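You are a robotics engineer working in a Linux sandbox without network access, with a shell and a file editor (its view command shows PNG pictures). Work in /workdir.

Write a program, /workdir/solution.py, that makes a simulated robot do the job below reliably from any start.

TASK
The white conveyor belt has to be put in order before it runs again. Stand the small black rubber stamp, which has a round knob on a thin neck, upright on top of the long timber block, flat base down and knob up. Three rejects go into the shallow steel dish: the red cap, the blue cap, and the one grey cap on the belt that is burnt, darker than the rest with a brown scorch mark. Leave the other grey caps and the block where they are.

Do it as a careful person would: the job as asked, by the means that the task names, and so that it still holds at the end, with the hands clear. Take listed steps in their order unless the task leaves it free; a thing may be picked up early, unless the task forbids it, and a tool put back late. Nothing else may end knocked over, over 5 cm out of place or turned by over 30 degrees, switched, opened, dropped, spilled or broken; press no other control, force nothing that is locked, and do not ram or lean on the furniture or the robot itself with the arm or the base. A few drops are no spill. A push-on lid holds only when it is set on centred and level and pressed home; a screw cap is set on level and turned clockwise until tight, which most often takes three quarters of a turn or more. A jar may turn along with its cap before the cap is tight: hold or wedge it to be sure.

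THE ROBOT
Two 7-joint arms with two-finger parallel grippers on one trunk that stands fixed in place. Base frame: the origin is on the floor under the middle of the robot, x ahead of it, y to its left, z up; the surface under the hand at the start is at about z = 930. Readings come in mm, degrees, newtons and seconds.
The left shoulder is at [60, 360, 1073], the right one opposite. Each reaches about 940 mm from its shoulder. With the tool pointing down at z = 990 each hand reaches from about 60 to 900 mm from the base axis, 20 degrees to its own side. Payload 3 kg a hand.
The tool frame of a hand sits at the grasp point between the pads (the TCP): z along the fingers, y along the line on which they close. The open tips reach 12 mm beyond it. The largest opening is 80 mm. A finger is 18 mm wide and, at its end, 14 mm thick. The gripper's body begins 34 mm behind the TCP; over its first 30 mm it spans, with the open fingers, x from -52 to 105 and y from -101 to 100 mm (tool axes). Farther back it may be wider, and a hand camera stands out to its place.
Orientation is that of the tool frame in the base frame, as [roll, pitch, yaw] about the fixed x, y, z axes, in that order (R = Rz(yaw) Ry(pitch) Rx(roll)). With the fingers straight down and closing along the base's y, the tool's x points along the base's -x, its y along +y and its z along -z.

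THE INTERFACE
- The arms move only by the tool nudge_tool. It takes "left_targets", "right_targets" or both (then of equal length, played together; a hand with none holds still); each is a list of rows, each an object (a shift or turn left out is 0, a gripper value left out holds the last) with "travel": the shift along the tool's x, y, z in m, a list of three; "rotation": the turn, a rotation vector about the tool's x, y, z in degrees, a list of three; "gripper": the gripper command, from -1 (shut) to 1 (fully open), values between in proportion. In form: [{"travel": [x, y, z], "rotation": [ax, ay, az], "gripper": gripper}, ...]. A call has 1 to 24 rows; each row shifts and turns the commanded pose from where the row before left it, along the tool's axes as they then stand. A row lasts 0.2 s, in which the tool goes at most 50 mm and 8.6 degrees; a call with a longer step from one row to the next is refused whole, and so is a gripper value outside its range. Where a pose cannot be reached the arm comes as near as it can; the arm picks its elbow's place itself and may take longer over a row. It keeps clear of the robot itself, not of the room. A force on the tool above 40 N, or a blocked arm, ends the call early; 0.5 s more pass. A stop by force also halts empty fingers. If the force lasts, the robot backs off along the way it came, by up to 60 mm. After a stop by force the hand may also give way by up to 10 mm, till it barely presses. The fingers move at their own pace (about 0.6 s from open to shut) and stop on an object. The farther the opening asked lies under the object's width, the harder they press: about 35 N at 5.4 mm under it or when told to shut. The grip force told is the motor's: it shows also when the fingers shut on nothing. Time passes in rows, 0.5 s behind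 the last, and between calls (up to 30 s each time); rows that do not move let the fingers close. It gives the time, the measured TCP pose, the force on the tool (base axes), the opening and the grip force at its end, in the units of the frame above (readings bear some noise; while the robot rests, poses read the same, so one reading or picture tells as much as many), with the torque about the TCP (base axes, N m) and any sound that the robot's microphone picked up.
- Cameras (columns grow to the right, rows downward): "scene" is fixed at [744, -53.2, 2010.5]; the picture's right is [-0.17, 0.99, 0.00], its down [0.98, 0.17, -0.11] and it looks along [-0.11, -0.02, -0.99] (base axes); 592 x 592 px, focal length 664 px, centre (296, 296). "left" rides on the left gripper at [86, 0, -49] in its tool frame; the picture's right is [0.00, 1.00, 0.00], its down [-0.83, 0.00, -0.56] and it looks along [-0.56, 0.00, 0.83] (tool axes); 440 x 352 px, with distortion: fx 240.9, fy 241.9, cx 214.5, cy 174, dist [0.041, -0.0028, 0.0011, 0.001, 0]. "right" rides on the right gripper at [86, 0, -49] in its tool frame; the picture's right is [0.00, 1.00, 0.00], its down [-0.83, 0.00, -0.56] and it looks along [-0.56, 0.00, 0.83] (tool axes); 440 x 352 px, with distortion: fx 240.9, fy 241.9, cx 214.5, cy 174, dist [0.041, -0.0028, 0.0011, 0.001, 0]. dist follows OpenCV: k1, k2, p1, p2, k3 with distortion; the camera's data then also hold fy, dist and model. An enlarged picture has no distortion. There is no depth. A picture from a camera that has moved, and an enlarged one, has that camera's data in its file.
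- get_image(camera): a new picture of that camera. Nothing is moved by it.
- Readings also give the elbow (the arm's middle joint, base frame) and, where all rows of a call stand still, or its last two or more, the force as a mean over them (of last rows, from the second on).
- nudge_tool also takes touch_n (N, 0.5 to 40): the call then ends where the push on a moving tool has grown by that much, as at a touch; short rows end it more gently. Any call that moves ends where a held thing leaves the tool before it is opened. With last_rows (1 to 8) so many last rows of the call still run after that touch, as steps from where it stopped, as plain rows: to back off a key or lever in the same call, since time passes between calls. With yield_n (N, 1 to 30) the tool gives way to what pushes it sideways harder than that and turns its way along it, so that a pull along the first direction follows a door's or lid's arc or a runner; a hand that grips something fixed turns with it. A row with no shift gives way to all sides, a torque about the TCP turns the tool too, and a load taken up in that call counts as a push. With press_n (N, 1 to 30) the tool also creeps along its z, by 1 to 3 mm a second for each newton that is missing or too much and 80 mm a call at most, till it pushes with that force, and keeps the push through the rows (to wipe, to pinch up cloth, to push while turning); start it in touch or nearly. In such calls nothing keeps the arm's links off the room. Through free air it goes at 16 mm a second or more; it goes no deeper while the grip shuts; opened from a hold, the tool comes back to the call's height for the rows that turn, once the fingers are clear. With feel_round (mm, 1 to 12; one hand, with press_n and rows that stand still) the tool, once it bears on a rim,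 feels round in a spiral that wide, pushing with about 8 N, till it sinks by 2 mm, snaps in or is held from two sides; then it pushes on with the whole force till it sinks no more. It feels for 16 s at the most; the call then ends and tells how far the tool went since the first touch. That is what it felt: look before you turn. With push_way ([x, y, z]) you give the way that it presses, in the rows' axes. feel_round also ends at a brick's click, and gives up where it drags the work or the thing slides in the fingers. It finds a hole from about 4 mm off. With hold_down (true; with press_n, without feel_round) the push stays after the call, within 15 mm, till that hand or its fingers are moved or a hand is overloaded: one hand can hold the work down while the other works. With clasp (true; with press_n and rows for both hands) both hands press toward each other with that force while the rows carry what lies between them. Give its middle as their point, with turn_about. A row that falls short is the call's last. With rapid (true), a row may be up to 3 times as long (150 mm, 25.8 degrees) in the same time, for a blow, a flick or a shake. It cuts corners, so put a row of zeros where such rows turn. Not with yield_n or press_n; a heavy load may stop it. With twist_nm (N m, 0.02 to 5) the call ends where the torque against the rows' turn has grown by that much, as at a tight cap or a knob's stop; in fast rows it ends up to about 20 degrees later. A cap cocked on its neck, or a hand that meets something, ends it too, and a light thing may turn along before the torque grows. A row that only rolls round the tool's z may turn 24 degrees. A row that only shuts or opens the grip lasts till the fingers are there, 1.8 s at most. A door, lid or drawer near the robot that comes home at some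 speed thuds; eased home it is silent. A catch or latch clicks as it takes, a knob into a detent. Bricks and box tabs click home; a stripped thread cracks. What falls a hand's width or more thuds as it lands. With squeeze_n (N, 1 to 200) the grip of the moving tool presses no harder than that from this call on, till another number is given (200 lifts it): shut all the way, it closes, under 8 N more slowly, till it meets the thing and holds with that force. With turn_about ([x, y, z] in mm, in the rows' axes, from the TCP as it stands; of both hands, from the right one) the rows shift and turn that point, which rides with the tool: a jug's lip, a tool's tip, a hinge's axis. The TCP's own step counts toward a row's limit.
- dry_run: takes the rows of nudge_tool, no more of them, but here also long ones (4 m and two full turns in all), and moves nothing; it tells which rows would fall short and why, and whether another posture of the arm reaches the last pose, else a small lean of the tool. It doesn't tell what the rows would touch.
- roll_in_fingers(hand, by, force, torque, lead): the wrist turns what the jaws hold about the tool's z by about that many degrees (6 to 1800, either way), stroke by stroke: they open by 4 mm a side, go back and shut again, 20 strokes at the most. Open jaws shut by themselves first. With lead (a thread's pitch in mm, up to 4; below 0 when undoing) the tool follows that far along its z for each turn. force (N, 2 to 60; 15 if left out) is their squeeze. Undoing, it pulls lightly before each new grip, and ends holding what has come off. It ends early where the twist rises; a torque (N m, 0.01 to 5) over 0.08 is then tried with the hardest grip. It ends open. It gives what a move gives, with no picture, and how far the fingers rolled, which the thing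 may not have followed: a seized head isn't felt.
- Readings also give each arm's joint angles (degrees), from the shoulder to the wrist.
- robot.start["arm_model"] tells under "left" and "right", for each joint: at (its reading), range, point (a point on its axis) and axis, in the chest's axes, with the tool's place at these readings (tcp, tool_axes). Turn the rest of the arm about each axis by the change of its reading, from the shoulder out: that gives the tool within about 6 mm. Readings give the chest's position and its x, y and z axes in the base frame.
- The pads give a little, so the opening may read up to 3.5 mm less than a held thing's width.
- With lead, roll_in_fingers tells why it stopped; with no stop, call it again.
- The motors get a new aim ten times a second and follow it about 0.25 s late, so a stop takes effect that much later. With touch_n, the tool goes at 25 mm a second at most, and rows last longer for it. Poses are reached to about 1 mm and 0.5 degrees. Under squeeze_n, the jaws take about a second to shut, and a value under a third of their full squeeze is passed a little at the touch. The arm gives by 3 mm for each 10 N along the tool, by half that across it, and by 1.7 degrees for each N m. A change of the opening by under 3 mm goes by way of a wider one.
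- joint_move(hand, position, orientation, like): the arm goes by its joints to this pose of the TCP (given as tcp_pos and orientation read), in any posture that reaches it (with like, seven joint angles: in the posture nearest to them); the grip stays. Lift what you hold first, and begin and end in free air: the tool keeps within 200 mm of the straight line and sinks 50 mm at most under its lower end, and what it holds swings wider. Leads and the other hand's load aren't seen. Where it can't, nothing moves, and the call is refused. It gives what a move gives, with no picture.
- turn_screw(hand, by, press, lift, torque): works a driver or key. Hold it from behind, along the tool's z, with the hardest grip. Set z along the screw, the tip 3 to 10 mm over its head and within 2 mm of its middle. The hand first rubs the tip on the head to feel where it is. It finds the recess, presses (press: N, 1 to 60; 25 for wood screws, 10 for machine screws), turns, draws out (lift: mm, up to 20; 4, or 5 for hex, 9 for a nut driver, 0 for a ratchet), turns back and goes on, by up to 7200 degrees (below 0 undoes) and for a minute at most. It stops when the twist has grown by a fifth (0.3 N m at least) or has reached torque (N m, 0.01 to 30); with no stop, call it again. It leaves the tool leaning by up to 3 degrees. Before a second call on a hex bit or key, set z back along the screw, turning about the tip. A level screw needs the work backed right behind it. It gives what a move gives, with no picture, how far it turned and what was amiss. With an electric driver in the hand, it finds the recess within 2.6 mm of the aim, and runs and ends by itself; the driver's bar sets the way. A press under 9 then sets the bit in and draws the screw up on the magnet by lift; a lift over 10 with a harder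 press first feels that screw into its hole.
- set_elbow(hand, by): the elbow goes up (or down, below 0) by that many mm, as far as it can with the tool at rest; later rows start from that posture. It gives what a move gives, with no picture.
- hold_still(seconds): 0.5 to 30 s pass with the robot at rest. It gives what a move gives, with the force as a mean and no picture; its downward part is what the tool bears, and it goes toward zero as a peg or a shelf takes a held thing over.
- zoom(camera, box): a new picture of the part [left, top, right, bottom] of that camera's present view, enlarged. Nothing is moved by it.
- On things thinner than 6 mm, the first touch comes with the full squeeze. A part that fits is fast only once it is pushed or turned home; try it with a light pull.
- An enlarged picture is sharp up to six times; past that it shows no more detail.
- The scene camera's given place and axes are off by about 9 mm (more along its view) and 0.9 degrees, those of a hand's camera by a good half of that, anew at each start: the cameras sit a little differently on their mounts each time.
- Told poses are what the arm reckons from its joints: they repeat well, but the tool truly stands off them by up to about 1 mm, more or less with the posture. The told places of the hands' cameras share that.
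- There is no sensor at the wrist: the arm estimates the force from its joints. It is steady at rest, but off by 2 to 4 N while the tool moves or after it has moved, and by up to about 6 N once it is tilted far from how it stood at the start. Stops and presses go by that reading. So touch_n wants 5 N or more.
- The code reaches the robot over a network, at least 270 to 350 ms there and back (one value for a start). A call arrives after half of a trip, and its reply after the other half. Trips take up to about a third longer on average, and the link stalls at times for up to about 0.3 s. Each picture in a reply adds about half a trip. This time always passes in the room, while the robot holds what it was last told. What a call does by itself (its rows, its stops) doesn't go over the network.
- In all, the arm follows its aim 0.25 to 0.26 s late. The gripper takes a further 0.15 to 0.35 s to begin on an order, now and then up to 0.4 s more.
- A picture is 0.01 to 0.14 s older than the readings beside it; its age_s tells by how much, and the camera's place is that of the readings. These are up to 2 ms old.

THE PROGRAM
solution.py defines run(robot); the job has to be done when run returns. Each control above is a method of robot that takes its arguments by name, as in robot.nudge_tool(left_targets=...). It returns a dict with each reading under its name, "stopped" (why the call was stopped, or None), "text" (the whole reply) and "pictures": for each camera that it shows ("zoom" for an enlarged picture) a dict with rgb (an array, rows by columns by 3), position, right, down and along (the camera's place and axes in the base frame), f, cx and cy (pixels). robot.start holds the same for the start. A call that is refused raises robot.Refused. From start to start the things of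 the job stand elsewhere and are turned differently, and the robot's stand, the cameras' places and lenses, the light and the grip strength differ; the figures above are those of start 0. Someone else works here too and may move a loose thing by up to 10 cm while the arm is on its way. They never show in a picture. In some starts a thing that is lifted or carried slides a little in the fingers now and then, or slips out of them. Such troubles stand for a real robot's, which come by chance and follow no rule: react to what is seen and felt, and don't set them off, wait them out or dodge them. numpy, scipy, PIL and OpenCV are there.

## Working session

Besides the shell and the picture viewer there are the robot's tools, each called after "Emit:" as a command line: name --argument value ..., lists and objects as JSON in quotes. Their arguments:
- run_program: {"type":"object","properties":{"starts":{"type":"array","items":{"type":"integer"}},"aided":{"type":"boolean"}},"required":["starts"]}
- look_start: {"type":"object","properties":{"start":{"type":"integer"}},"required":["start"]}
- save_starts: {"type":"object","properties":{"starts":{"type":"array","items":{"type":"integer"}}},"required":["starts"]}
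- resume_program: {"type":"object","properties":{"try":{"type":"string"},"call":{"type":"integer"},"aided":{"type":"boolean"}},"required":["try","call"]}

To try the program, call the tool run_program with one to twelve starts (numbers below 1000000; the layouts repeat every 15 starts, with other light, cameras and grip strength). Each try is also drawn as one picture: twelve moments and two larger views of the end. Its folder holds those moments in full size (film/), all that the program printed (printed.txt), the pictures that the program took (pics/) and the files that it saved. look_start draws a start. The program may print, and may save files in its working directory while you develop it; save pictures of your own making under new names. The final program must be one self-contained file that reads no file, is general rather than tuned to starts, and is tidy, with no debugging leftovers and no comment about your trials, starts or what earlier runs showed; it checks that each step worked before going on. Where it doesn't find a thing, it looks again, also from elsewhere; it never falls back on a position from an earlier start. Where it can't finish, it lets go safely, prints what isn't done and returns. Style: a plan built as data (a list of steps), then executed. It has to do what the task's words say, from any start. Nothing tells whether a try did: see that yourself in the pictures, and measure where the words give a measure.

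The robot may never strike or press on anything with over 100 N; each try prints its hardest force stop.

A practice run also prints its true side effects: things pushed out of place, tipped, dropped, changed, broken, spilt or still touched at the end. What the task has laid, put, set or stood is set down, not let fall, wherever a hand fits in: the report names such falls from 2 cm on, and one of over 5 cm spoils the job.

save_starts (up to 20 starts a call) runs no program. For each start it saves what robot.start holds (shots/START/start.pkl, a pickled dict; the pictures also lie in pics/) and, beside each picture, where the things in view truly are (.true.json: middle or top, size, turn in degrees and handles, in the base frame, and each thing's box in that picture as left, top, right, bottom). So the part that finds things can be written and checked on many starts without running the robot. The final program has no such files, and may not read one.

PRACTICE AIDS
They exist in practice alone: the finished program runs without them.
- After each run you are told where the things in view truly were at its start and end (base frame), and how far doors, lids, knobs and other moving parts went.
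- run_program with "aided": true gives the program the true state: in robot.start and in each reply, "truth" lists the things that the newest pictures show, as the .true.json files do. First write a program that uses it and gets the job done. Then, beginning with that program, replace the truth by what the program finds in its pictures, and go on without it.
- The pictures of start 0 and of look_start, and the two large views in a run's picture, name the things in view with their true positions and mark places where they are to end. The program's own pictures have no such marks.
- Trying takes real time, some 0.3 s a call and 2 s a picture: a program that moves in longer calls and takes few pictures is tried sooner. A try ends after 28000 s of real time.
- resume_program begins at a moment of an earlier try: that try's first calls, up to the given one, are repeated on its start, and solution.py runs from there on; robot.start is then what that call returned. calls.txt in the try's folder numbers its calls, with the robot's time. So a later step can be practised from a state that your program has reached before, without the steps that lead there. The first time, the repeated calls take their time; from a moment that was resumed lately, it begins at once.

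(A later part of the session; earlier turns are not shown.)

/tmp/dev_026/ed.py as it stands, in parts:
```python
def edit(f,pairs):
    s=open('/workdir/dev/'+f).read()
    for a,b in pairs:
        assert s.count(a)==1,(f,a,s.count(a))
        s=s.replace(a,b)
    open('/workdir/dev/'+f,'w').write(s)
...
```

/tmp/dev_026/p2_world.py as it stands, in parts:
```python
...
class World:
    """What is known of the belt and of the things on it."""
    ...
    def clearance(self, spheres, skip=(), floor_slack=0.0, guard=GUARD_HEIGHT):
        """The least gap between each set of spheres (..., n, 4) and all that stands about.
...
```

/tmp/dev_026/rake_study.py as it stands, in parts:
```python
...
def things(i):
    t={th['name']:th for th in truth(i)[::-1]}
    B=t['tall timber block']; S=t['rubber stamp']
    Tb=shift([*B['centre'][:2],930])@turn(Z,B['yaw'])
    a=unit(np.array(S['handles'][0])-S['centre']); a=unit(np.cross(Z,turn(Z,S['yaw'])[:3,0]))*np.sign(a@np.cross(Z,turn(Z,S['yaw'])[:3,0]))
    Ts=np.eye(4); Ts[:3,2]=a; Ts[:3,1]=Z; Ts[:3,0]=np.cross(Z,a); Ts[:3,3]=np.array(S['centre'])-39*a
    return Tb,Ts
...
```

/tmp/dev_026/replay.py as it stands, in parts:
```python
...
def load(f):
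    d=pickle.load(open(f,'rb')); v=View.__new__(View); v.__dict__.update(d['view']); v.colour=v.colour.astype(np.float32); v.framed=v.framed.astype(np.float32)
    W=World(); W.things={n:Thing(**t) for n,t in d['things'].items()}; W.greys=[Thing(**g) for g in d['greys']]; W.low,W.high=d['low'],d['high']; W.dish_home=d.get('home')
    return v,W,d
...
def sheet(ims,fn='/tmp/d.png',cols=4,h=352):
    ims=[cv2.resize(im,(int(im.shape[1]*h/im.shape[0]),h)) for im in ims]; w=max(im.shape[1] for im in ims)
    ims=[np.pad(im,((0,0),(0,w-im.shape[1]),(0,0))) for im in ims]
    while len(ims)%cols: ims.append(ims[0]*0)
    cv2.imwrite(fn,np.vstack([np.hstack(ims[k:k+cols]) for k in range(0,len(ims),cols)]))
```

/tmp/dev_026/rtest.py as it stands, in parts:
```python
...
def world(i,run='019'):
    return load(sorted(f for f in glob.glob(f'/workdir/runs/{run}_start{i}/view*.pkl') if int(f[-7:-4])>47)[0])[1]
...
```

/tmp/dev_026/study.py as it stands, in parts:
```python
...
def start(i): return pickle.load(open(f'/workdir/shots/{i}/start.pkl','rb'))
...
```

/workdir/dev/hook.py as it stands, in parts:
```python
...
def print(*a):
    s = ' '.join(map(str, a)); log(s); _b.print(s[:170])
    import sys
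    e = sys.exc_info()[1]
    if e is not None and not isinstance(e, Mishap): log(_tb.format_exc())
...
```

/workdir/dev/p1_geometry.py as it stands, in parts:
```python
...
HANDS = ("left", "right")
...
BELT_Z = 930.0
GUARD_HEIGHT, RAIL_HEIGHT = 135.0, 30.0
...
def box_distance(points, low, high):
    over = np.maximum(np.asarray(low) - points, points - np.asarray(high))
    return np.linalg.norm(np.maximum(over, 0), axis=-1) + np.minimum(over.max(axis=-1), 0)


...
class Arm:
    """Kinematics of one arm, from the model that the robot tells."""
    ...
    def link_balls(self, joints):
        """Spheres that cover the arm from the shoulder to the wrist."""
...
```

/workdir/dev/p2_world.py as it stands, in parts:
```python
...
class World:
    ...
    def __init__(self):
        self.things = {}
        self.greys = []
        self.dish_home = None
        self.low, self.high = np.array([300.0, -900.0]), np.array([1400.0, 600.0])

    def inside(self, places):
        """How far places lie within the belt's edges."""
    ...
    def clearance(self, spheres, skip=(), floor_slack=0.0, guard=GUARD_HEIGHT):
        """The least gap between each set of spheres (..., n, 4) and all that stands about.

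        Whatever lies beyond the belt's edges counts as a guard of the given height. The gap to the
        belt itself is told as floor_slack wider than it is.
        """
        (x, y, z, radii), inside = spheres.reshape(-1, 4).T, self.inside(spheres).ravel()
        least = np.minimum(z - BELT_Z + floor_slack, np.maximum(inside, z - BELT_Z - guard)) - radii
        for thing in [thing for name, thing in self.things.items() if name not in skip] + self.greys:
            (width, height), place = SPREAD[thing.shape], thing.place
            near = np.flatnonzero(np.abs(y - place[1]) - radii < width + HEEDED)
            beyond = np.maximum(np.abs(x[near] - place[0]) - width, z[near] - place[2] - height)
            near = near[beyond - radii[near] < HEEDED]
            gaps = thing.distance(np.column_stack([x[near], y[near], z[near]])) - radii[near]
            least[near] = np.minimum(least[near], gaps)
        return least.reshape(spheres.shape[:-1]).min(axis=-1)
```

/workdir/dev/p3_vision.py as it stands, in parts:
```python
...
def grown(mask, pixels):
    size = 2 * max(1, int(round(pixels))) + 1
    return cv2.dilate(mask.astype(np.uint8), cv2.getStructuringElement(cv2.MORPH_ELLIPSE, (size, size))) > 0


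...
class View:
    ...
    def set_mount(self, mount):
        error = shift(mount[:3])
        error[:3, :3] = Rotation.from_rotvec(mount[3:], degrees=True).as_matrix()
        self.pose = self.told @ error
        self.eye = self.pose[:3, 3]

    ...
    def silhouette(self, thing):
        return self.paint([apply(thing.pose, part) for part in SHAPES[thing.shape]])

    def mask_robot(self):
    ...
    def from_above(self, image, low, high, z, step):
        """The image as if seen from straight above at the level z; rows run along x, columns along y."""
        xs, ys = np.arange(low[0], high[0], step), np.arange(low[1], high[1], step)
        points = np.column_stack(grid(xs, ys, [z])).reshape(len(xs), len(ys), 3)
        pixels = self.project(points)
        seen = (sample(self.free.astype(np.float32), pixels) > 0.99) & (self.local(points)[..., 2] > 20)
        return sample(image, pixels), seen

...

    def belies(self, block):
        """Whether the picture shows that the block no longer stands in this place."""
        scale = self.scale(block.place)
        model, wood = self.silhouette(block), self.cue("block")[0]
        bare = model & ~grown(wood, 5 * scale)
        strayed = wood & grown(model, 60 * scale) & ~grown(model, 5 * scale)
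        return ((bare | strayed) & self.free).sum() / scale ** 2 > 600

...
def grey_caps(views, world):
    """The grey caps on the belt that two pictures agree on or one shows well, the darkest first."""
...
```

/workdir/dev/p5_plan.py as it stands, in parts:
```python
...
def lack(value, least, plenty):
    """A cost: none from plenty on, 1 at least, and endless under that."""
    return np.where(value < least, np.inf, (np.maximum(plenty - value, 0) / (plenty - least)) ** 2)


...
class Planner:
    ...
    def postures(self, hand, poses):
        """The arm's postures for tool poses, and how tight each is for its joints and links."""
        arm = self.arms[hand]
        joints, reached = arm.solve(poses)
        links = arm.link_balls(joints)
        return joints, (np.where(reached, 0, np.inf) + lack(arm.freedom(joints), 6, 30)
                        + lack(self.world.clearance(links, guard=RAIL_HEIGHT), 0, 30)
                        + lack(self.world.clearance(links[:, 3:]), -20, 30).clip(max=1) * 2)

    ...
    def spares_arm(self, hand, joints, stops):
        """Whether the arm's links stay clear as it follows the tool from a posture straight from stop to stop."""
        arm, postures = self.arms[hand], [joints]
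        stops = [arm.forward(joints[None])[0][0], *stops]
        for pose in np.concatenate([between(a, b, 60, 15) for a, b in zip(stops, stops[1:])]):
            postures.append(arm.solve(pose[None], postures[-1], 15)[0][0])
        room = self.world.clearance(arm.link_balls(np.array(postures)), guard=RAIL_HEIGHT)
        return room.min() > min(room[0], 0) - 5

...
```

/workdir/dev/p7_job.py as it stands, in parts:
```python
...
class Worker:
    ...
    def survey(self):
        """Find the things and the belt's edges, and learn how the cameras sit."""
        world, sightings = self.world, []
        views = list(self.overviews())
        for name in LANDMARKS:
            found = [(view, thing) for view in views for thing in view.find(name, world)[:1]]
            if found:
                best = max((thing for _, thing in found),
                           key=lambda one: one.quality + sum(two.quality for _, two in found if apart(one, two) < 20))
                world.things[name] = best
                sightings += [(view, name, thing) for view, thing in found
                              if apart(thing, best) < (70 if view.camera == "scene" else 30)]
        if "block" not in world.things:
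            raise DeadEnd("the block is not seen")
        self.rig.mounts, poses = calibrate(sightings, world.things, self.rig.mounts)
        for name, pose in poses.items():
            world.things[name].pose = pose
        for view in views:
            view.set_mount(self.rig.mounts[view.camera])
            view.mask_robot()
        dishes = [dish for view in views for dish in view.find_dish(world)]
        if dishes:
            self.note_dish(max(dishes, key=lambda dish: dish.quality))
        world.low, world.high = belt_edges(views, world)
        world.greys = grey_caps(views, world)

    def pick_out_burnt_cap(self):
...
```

View /tmp/d.png

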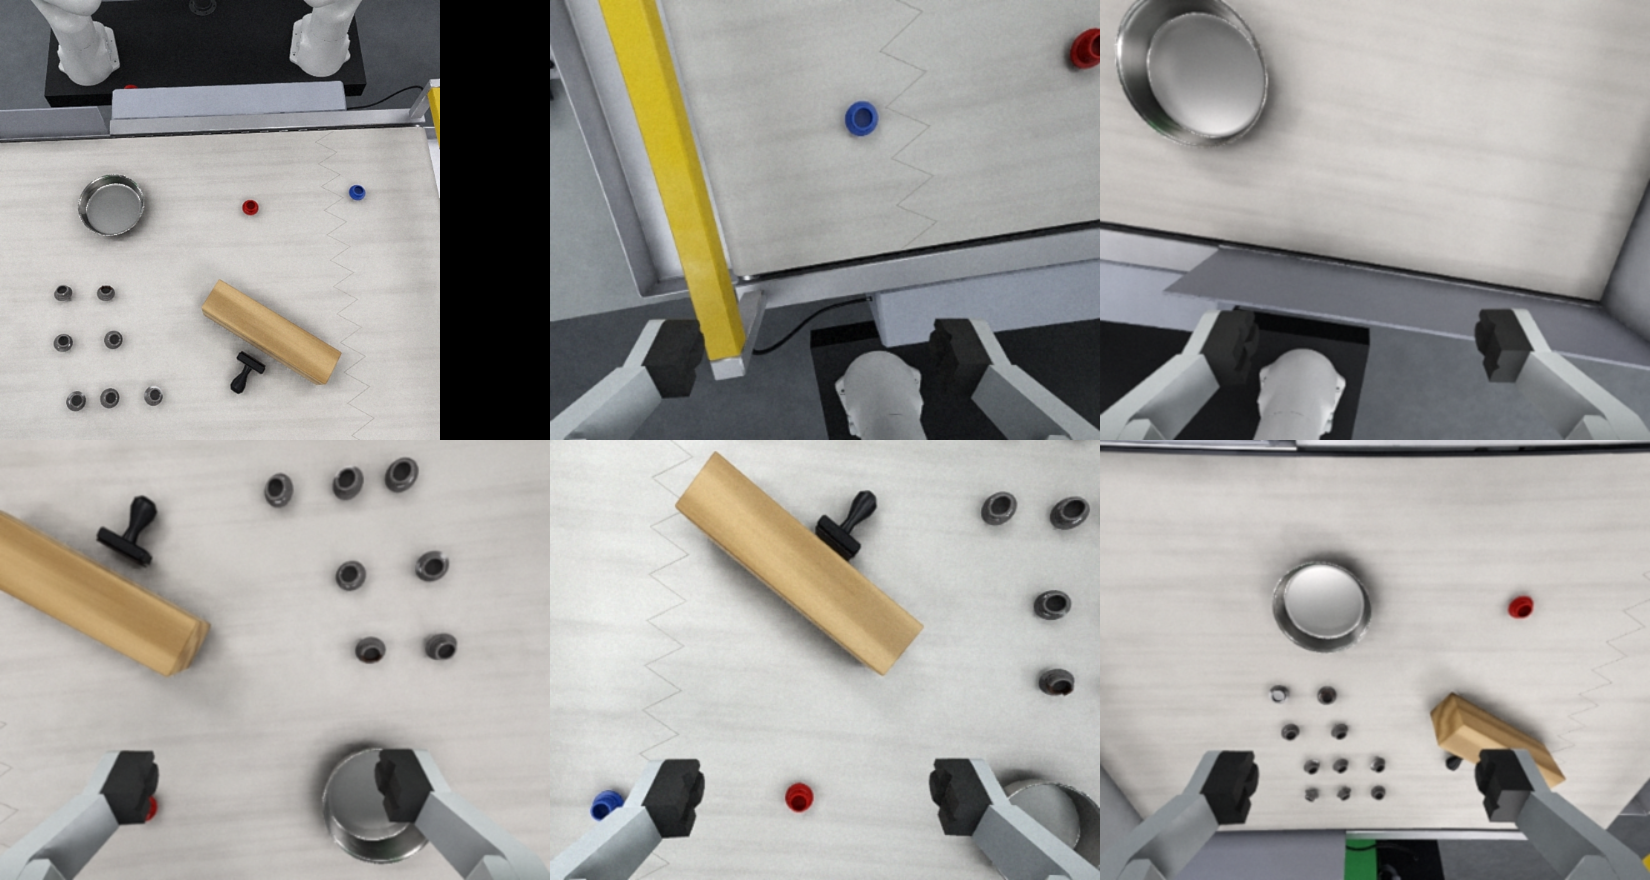

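```bash
cd /workdir/dev; cat > /tmp/lk.py <<'E'
from replay import *
import sys
st=pickle.load(open(sorted(glob.glob('/workdir/shots/*/start.pkl'))[0],'rb'))
arms={h:Arm(h,st) for h in HANDS}
rows=[]
for d in sorted(glob.glob('/workdir/runs/02[4-9]*')+glob.glob('/workdir/runs/030*')):
    try: tr=pickle.load(open(d+'/trace.pkl','rb'))
    except Exception: continue
    vs=sorted(glob.glob(d+'/view*.pkl'))
    dd=pickle.load(open(vs[-1],'rb'))
    W=World(); W.low,W.high=dd['low'],dd['high']
    for h in HANDS:
        J=np.array([r[h+'_joint angles'] for n,nm,r in tr])
        L=arms[h].link_balls(J)
        c=W.clearance(L[:,3:]); c1=W.clearance(L[:,3:,None,:].reshape(-1,1,4)).reshape(len(J),-1)
        for i in np.argsort(c)[:4]:
            if c[i]<8:
                k=c1[i].argmin()
                rows.append((c[i],d.split('/')[-1],h,tr[i][0],k+3,L[i,k+3].round(),np.array(tr[i][2][h+'_elbow']).round(),W.low,(tr[i][2]['stopped'] or '')[20:70]))
for r in sorted(rows,key=lambda r:r[0])[:70]: print('%.0f'%r[0],*r[1:])
E
./py /tmp/lk.py; ls /workdir/shots | tr '\n' ' '
```

```text
-60 024_start130 left 78 6 [ 387.  316. 1071.   66.] [ 375.  274. 1084.] [ 425. -763.] 
-55 025_start140 left 55 10 [ 411. -203. 1074.   64.] [ 225.  114. 1210.] [  425. -1000.] 
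-55 025_start140 left 54 10 [ 411. -203. 1074.   64.] [ 225.  114. 1210.] [  425. -1000.] 
-54 025_start140 left 53 10 [ 412. -201. 1075.   64.] [ 229.  117. 1211.] [  425. -1000.] 
-51 030_start190 left 82 6 [ 387.  318. 1080.   66.] [ 375.  277. 1092.] [ 425. -760.] 
-51 026_start160 left 127 6 [ 387.  319. 1080.   66.] [ 375.  278. 1094.] [  425. -1000.] 
-51 026_start155 left 78 10 [ 412. -206. 1078.   64.] [ 227.  114. 1208.] [ 425. -808.] 
-50 025_start145 left 79 6 [ 387.  317. 1081.   66.] [ 375.  275. 1092.] [  425. -1000.] 
-48 026_start155 left 77 10 [ 413. -208. 1081.   64.] [ 228.  113. 1206.] [ 425. -808.] 
-48 030_start185 left 73 10 [ 408. -210. 1081.   64.] [ 226.  113. 1207.] [ 425. -802.] eft hand): the force on the tool changed by as muc
-48 024_start115 left 104 6 [ 387.  319. 1083.   66.] [ 375.  278. 1096.] [ 425. -760.] 
-47 030_start185 left 56 10 [ 408. -213. 1082.   64.] [ 227.  113. 1205.] [ 425. -802.] 
-47 030_start185 left 57 10 [ 407. -211. 1082.   64.] [ 227.  113. 1207.] [ 425. -802.] 
-47 030_start190 left 212 10 [ 417.  -66. 1082.   64.] [ 208.  178. 1300.] [ 425. -760.] 
-47 030_start185 left 74 10 [ 408. -214. 1082.   64.] [ 227.  112. 1204.] [ 425. -802.] 
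-46 030_start190 left 211 10 [ 417.  -65. 1083.   64.] [ 207.  179. 1301.] [ 425. -760.] ft hand): the force on the tool changed by as much
-45 026_start155 left 54 10 [ 411. -207. 1084.   64.] [ 229.  117. 1211.] [ 425. -808.] 
-45 025_start136 right 110 12 [ 495.  106. 1082.   64.] [ 258. -165. 1244.] [  476. -1000.] 
-45 026_start155 left 53 10 [ 411. -208. 1084.   64.] [ 229.  116. 1210.] [ 425. -808.] 
-45 025_start136 right 111 12 [ 495.  106. 1073.   64.] [ 260. -163. 1240.] [  476. -1000.] ight hand): the force on the tool changed by as mu
-45 025_start136 right 112 12 [ 495.  106. 1073.   64.] [ 260. -163. 1240.] [  476. -1000.] 
-44 027_start179 left 94 13 [ 499. -101. 1085.   64.] [ 293.  146. 1154.] [  524. -1000.] 
-44 027_start179 left 95 13 [ 499. -101. 1085.   64.] [ 293.  146. 1155.] [  524. -1000.] 
-43 027_start179 left 93 10 [ 528. -134. 1086.   64.] [ 279.  149. 1193.] [  524. -1000.] 
-43 024_start110 left 56 10 [ 406. -210. 1086.   64.] [ 225.  115. 1212.] [  425. -1000.] 
-42 030_start190 left 210 10 [ 417.  -66. 1087.   64.] [ 206.  179. 1302.] [ 425. -760.] 
-42 024_start110 left 70 10 [ 406. -208. 1087.   64.] [ 225.  115. 1214.] [  425. -1000.] ft hand): the force on the tool changed by as much
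-42 024_start110 left 55 10 [ 406. -211. 1087.   64.] [ 226.  115. 1210.] [  425. -1000.] 
-41 024_start110 left 71 10 [ 405. -213. 1088.   64.] [ 224.  113. 1210.] [  425. -1000.] 
-41 026_start151 left 81 6 [ 389.  353. 1090.   66.] [ 381.  313. 1109.] [  476. -1000.] eft hand): the force on the tool changed by as muc
-40 026_start160 left 286 5 [ 352.  207. 1091.   66.] [ 365.  248. 1104.] [  425. -1000.] 
-39 026_start161 left 79 6 [ 386.  405. 1092.   66.] [ 380.  389. 1134.] [ 425. -712.] 
-39 026_start161 left 78 6 [ 386.  405. 1092.   66.] [ 380.  389. 1134.] [ 425. -712.] eft hand): the force on the tool changed by as muc
-39 027_start179 left 96 10 [ 546. -142. 1090.   64.] [ 291.  148. 1163.] [  524. -1000.] 
-37 024_start106 left 80 6 [ 389.  354. 1094.   66.] [ 381.  313. 1111.] [ 476. -769.] 
-35 026_start161 left 80 6 [ 382.  428. 1096.   66.] [ 376.  412. 1137.] [ 425. -712.] 
-34 024_start91 left 139 10 [ 477. -117. 1095.   64.] [ 240.  152. 1249.] [  476. -1000.] eft hand): the force on the tool changed by as muc
-34 026_start161 left 77 6 [ 386.  405. 1097.   66.] [ 379.  389. 1138.] [ 425. -712.] 
-33 024_start91 left 140 10 [ 477. -118. 1096.   64.] [ 240.  152. 1248.] [  476. -1000.] 
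-32 025_start136 left 80 6 [ 389.  354. 1099.   66.] [ 381.  313. 1114.] [  476. -1000.] 
-31 026_start151 left 75 10 [ 468. -167. 1098.   64.] [ 240.  128. 1215.] [  476. -1000.] 
-31 026_start151 left 76 10 [ 466. -167. 1098.   64.] [ 239.  128. 1217.] [  476. -1000.] 
-31 025_start136 left 88 10 [ 466. -158. 1098.   64.] [ 228.  125. 1226.] [  476. -1000.] ft hand): the force on the tool changed by as much
-30 025_start136 left 89 10 [ 466. -160. 1099.   64.] [ 228.  125. 1225.] [  476. -1000.] 
-30 025_start136 left 74 10 [ 468. -157. 1099.   64.] [ 239.  134. 1226.] [  476. -1000.] 
-30 025_start140 left 52 10 [ 397. -194. 1099.   64.] [ 216.  125. 1237.] [  425. -1000.] 
-30 024_start106 left 74 10 [ 470. -157. 1099.   64.] [ 240.  134. 1225.] [ 476. -769.] 
-30 030_start181 left 98 10 [ 465. -155. 1099.   64.] [ 235.  133. 1229.] [  476. -1000.] 
-29 030_start181 left 97 10 [ 466. -155. 1100.   64.] [ 236.  133. 1229.] [  476. -1000.] 
-29 025_start136 right 113 12 [ 482.   99. 1100.   64.] [ 248. -172. 1263.] [  476. -1000.] 
-29 024_start106 left 75 10 [ 469. -156. 1100.   64.] [ 239.  134. 1226.] [ 476. -769.] 
-28 024_start91 left 131 6 [ 388.  353. 1103.   66.] [ 380.  312. 1118.] [  476. -1000.] 
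-28 024_start91 left 125 10 [ 487. -140. 1101.   64.] [ 246.  140. 1227.] [  476. -1000.] 
-27 025_start145 left 73 10 [ 410.  -87. 1102.   64.] [ 208.  181. 1303.] [  425. -1000.] 
-27 025_start145 left 74 10 [ 409.  -86. 1102.   64.] [ 207.  181. 1303.] [  425. -1000.] 
-27 025_start145 right 106 6 [ 317. -156. 1104.   66.] [ 329. -185. 1135.] [  425. -1000.] 
-27 025_start145 left 87 10 [ 408.  -87. 1102.   64.] [ 204.  180. 1304.] [  425. -1000.] ft hand): the force on the tool changed by as much
-25 024_start130 left 86 10 [ 407.  -89. 1104.   64.] [ 202.  178. 1304.] [ 425. -763.] eft hand): the force on the tool changed by as muc
-25 026_start160 left 285 5 [ 350.  207. 1106.   66.] [ 363.  248. 1119.] [  425. -1000.] 
-24 024_start130 left 72 10 [ 410.  -90. 1105.   64.] [ 208.  181. 1303.] [ 425. -763.] 
-24 030_start181 left 143 10 [ 516.  -43. 1104.   64.] [ 278.  220. 1272.] [  476. -1000.] 
-24 026_start160 left 78 10 [ 410.  -90. 1105.   64.] [ 208.  181. 1303.] [  425. -1000.] 
-24 024_start115 left 74 10 [ 406.  -97. 1105.   64.] [ 205.  176. 1300.] [ 425. -760.] 
-24 024_start115 left 75 10 [ 405.  -96. 1105.   64.] [ 205.  176. 1301.] [ 425. -760.] 
-24 024_start130 left 73 10 [ 409.  -89. 1105.   64.] [ 207.  181. 1304.] [ 425. -763.] 
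-21 026_start151 left 82 15 [ 519.   98. 1100.   64.] [ 295.  261. 1277.] [  476. -1000.] 
-21 030_start190 right 137 5 [ 386. -327. 1110.   66.] [ 375. -283. 1112.] [ 425. -760.] 
-20 024_start115 left 99 10 [ 437. -170. 1109.   64.] [ 222.  130. 1239.] [ 425. -760.] 
-19 030_start190 right 165 5 [ 386. -329. 1112.   66.] [ 375. -285. 1112.] [ 425. -760.] ght hand): the arm was blocked (forearm on somethi
-18 026_start160 right 341 18 [ 455.  -42. 1111.   64.] [ 259. -160. 1237.] [  425. -1000.] 
0 1 10 1000 1006 1010 11 12 13 14 15 16 17 18 19 2 20 21 22 23 24 25 26 27 28 29 3 4 5 50005 6 7 8 9 999985 
```

```bash
cd /workdir/dev; cat > /tmp/gd.py <<'E'
from replay import *
seen={}
for d in sorted(glob.glob('/workdir/runs/02[6-9]*')+glob.glob('/workdir/runs/030*')):
    s=int(d.split('start')[1])
    seen[s%15]=d
ims=[]
for k in sorted(seen):
    d=seen[k]; vs=sorted(glob.glob(d+'/view*.pkl'))
    v,W,dd=load(vs[0]); _,W,dl=load(vs[-1]); v.set_mount(dl['mounts']['scene'])
    v.free[:]=True
    im,_=v.from_above(v.colour,np.array([300.,-600]),np.array([600.,620]),BELT_Z+20,1.5)
    im=np.clip(im[:,:,::-1]*215,0,255).astype(np.uint8).copy()
    for y in range(-600,620,100):
        x=int((y+600)/1.5); cv2.line(im,(x,180),(x,199),(0,0,255),1); cv2.putText(im,str(y),(x+2,195),0,0.35,(0,0,255))
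    cv2.putText(im,'%d lo %s hi %s'%(k,W.low,W.high),(300,170),0,0.45,(255,0,0))
    cv2.line(im,(0,int((W.low[0]-300)/1.5)),(30,int((W.low[0]-300)/1.5)),(0,255,0),1)
    ims.append(im)
sheet(ims,cols=2,h=200)
E
./py /tmp/gd.py
```

```text
Traceback (most recent call last):
  File "/tmp/gd.py", line 9, in <module>
    v,W,dd=load(vs[0]); _,W,dl=load(vs[-1]); v.set_mount(dl['mounts']['scene'])
                ~~^^^
IndexError: list index out of range
```

View /tmp/d.png

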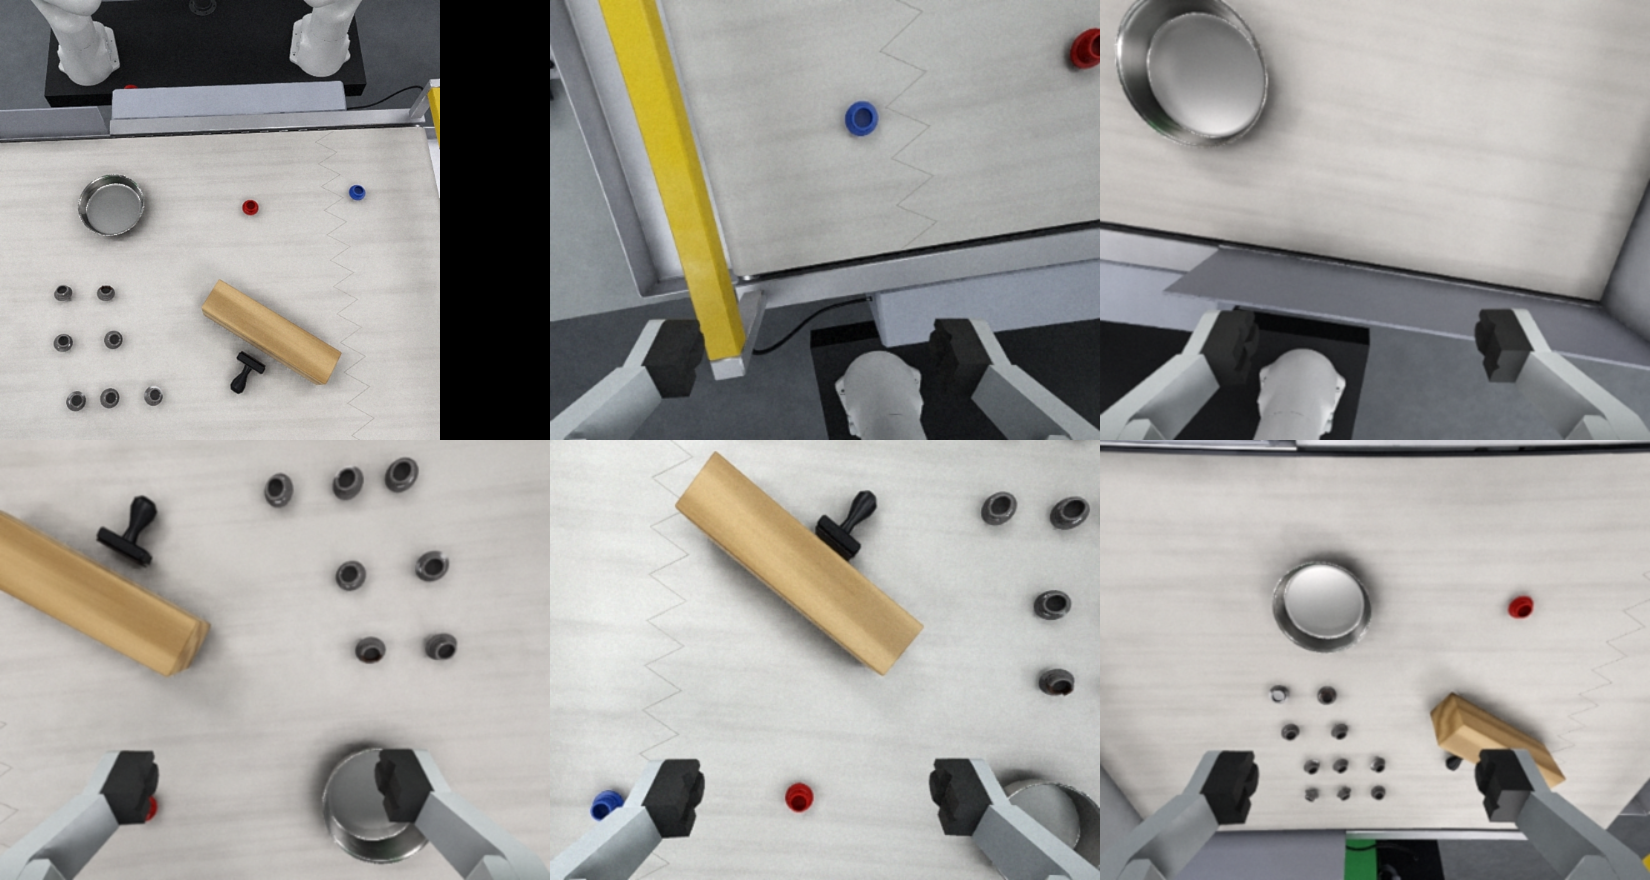

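```bash
cd /workdir/dev; sed -i "s/    seen\[s%15\]=d/    if len(glob.glob(d+'\/view*.pkl'))>15 and '028_' not in d: seen[s%15]=d/" /tmp/gd.py; ./py /tmp/gd.py && echo ok
```

```text
ok
```

View /tmp/d.png

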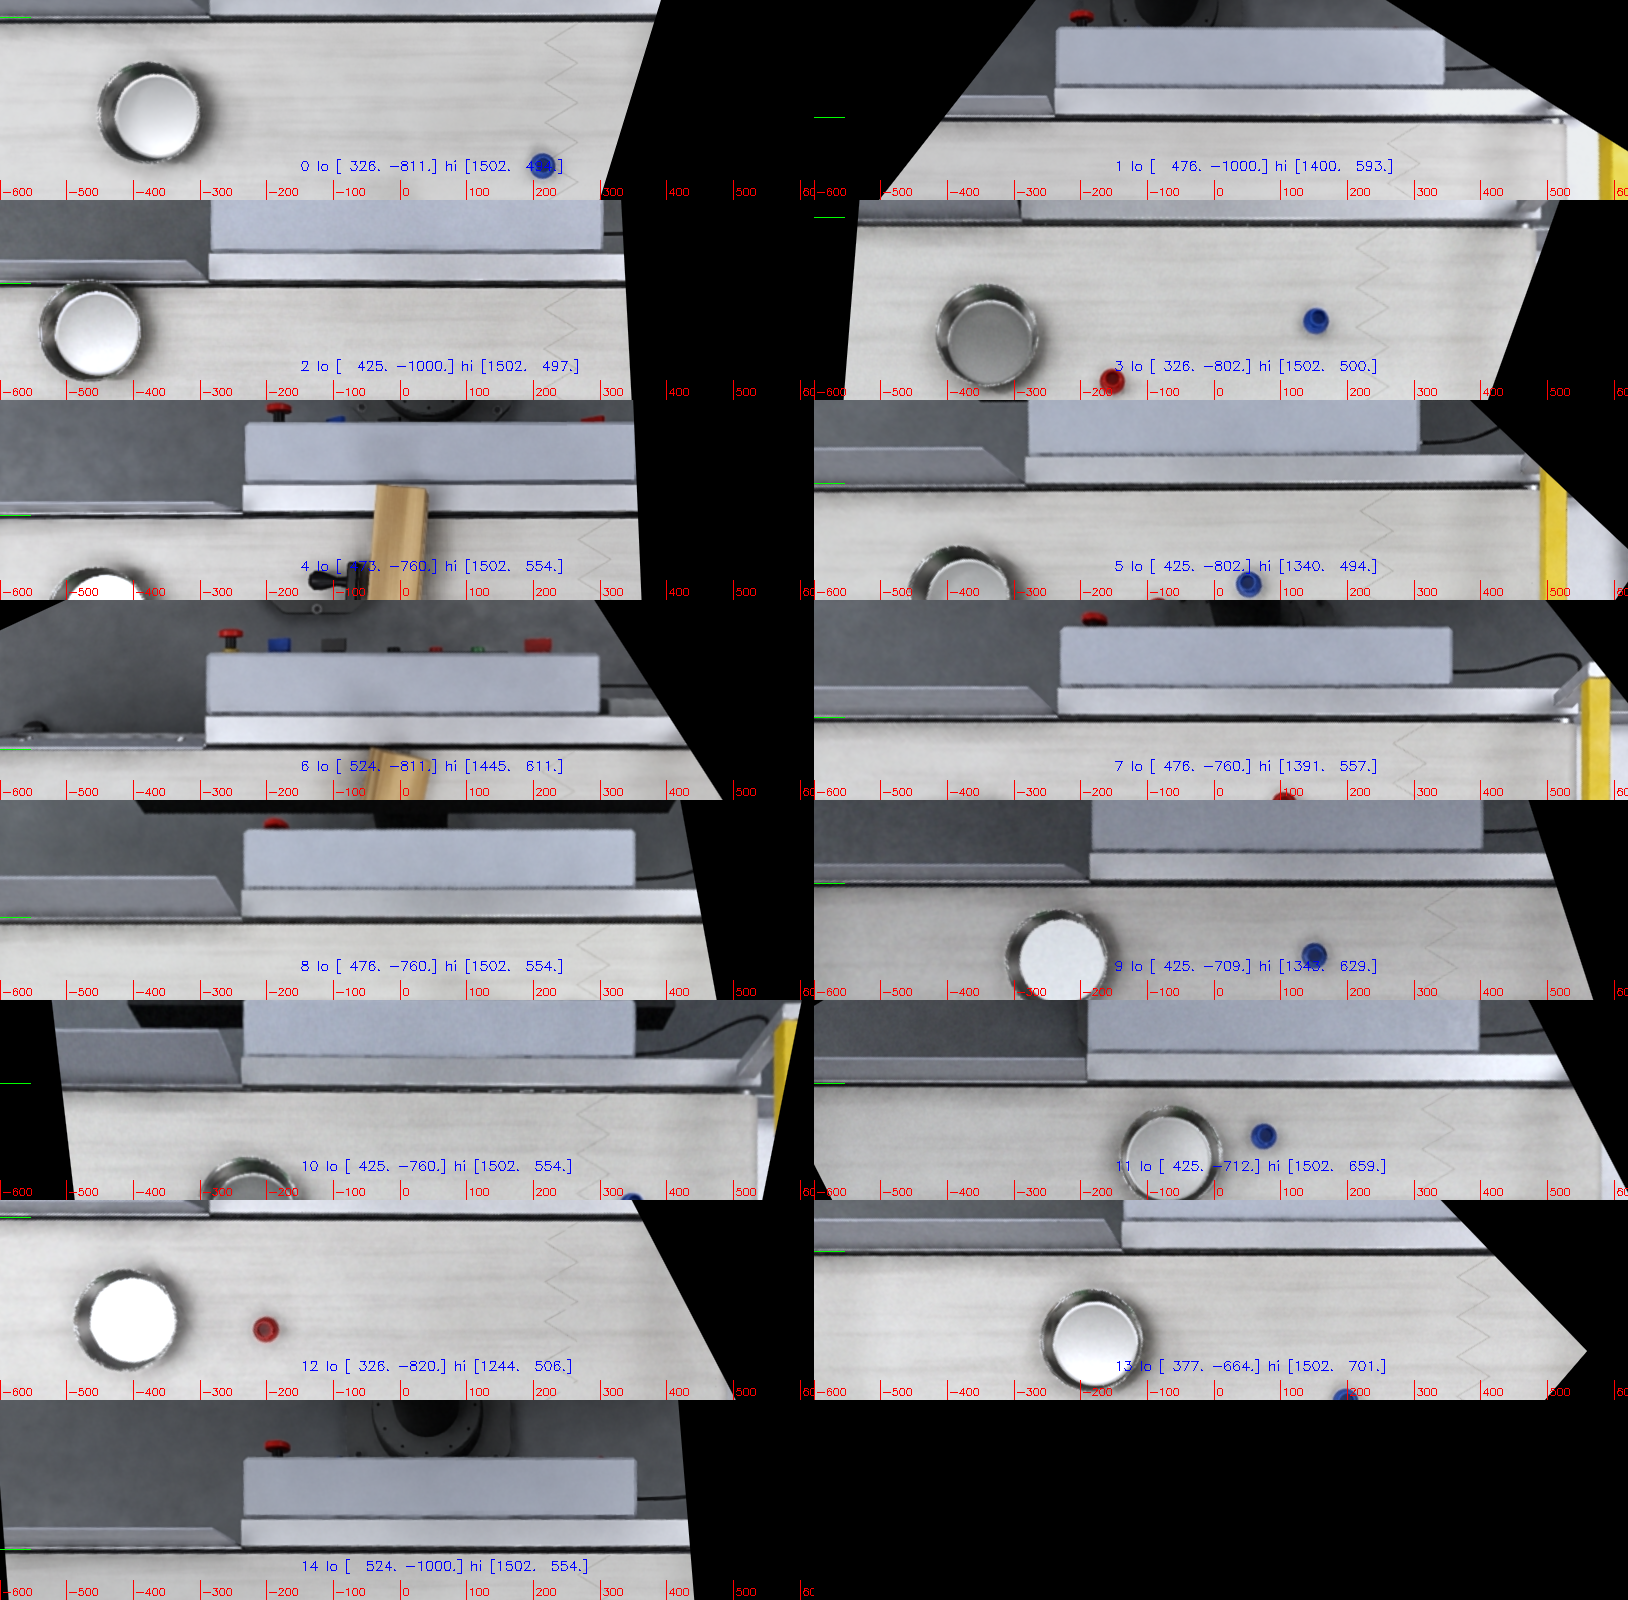

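```bash
cd /workdir/dev; cat > /tmp/gp.py <<'E'
from replay import *
TRUE={0:-290,1:-240,2:-290,3:-290,4:-240,5:-290,6:-290,7:-240,8:-240,9:-190,10:-240,11:-190,12:-290,13:-140,14:-240}
out=[]
for d in sorted(glob.glob('/workdir/runs/02[4-9]*')+glob.glob('/workdir/runs/030*')):
    vs=sorted(glob.glob(d+'/view*.pkl'))
    if len(vs)<15 or '028_' in d: continue
    s=int(d.split('start')[1])
    _,W,dl=load(vs[12])
    prof=[]
    for f in vs[:11]:
        v,_,dd=load(f); v.set_mount(dl['mounts'][v.camera]); 
        light,seen=v.from_above(v.colour.mean(axis=2),(W.low[0]-36,-600),(W.low[0]-11,500),BELT_Z+10,5.0)
        p=np.where(seen.all(axis=0),light.mean(axis=0),np.nan); prof.append(p)
    out.append((d,s,TRUE[s%15],np.array(prof),W.low,W.high))
pickle.dump(out,open('/tmp/gp.pkl','wb'))
ims=[]
for d,s,t,P,lo,hi in sorted(out,key=lambda o:o[1]%15)[::2]:
    im=np.repeat(np.nan_to_num(P)[:,:,None]*200,3,2).clip(0,255).astype(np.uint8); im[np.isnan(P)]=(60,0,0)
    im=cv2.resize(im,None,fx=2,fy=7,interpolation=cv2.INTER_NEAREST); x=int((t+600)/5*2); cv2.line(im,(x,0),(x,4),(0,0,255),2); cv2.putText(im,str(s),(2,70),0,0.4,(0,255,0)); ims.append(np.pad(im,((0,4),(0,4),(0,0))))
sheet(ims,cols=3,h=81)
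print(len(out))
E
./py /tmp/gp.py
```

```text
64
```

View /tmp/d.png

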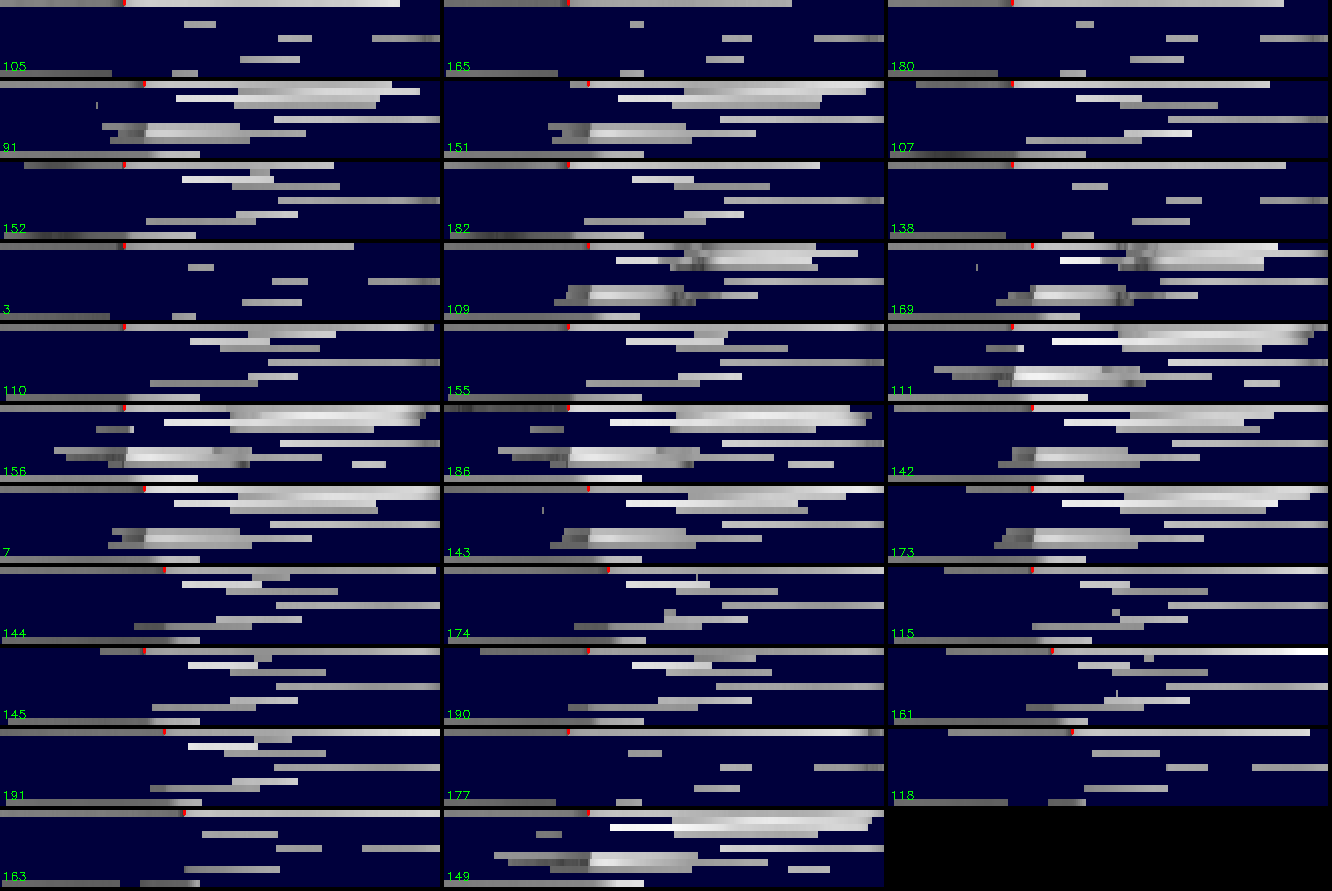

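```bash
cd /workdir/dev; cp -r /workdir/dev /tmp/dev_030; cat ed.py; python3 - <<'E'
from ed import *
edit('p2_world.py',[
("""        self.low, self.high = np.array([300.0, -900.0]), np.array([1400.0, 600.0])
""","""        self.low, self.high = np.array([300.0, -900.0]), np.array([1400.0, 600.0])
        self.plate_end = self.high[1]
"""),
("""        return least.reshape(spheres.shape[:-1]).min(axis=-1)
""","""        return least.reshape(spheres.shape[:-1]).min(axis=-1)

    def plate_distance(self, spheres):
        \"\"\"The least gap between each set of spheres and the guard plate along the near edge, left of which is a rail.\"\"\"
        plate = (self.low[0] - 10, -np.inf, BELT_Z), (self.low[0], self.plate_end, BELT_Z + GUARD_HEIGHT)
        return (box_distance(spheres[..., :3], *plate) - spheres[..., 3]).min(axis=-1)

    def arm_room(self, links):
        \"\"\"The clearance of an arm's links, which may pass low over the rail.\"\"\"
        return np.minimum(self.clearance(links, guard=RAIL_HEIGHT), self.plate_distance(links))
""")])
edit('p3_vision.py',[
("""    def belies(self, block):""","""    def find_plate_end(self, world, step=3.0, span=8):
        \"\"\"The y at which the dull guard plate along the belt's near edge gives way to the bright rail.\"\"\"
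        low, high = world.low - [36, 0], (world.low[0] - 10, world.high[1])
        bare = ~grown(self.silhouette(world.things["block"]), 6)
        maps, seen = self.from_above(np.dstack([self.colour.mean(axis=2), bare]), low, high, BELT_Z + 10, step)
        light = np.where(seen & (maps[..., 1] > 0.99), maps[..., 0], np.nan).mean(axis=0)
        rise = np.convolve(light, np.repeat([1, -1], span), "same")
        return low[1] + step * (span + np.nan_to_num(rise)[span:].argmax())

    def belies(self, block):""")])
edit('p5_plan.py',[
("""                        + lack(self.world.clearance(links, guard=RAIL_HEIGHT), 0, 30)
""","""                        + lack(self.world.arm_room(links), 0, 30)
"""),
("""        room = self.world.clearance(arm.link_balls(np.array(postures)), guard=RAIL_HEIGHT)
""","""        room = self.world.arm_room(arm.link_balls(np.array(postures)))
""")])
edit('p7_job.py',[
("""        world.greys = grey_caps(views, world)
""","""        world.plate_end = views[0].find_plate_end(world)
        world.greys = grey_caps(views, world)
""")])
E
cat > /tmp/gq.py <<'E'
from replay import *
TRUE={0:-290,1:-240,2:-290,3:-290,4:-240,5:-290,6:-290,7:-240,8:-240,9:-190,10:-240,11:-190,12:-290,13:-140,14:-240}
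errs=[]
for d in sorted(glob.glob('/workdir/runs/0*')):
    vs=sorted(glob.glob(d+'/view*.pkl'))
    if len(vs)<15 or '028_' in d: continue
    s=int(d.split('start')[1])
    try:
        _,W,dl=load(vs[12]); v,_,dd=load(vs[0]); v.set_mount(dl['mounts'][v.camera]); v.mask_robot()
    except Exception as e: continue
    if v.camera!='scene': continue
    errs.append((s,round(v.find_plate_end(W)-TRUE[s%15])))
print(len(errs),errs)
E
./py /tmp/gq.py
```

```text
def edit(f,pairs):
    s=open('/workdir/dev/'+f).read()
    for a,b in pairs:
        assert s.count(a)==1,(f,a,s.count(a))
        s=s.replace(a,b)
    open('/workdir/dev/'+f,'w').write(s)
def span(f,a,b,new):
    s=open('/workdir/dev/'+f).read(); i=s.index(a); j=len(s) if b is None else s.index(b,i)
    open('/workdir/dev/'+f,'w').write(s[:i]+new+s[j:])
96 [(30, 1), (31, 2), (32, -2), (33, 4), (34, 2), (35, 1), (36, 1), (37, 2), (38, 2), (40, 5), (43, 1), (44, 2), (100, 2), (46, 2), (50, 865), (55, 2), (58, 4), (61, 5), (65, 4), (70, -1), (76, 2), (80, 1), (85, 2), (95, 1), (31, 2), (35, 1), (40, 5), (43, 1), (46, 2), (50, 865), (80, 1), (85, 2), (105, 1), (106, 2), (107, 4), (108, 4), (109, 5), (110, 1), (111, 1), (112, -1), (115, 2), (118, 1), (130, 2), (91, 2), (136, 2), (137, -2), (138, 4), (140, 853), (141, 1), (142, 2), (143, -1), (144, 3), (145, 2), (146, 0), (148, 1), (149, 2), (150, 4), (151, -1), (152, -2), (154, -1), (155, 1), (156, 1), (158, 2), (159, 3), (160, 2), (161, 3), (162, 856), (163, 1), (165, 4), (167, 1), (168, 1), (169, 2), (171, 1), (172, -1), (173, 2), (174, 0), (176, 0), (177, -2), (178, 1), (179, -1), (0, 1), (12, 4), (3, 4), (7, 2), (180, 1), (181, 2), (182, 1), (183, 1), (184, 2), (185, 4), (186, -2), (187, 5), (188, 2), (189, 3), (190, 2), (191, 0)]
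```

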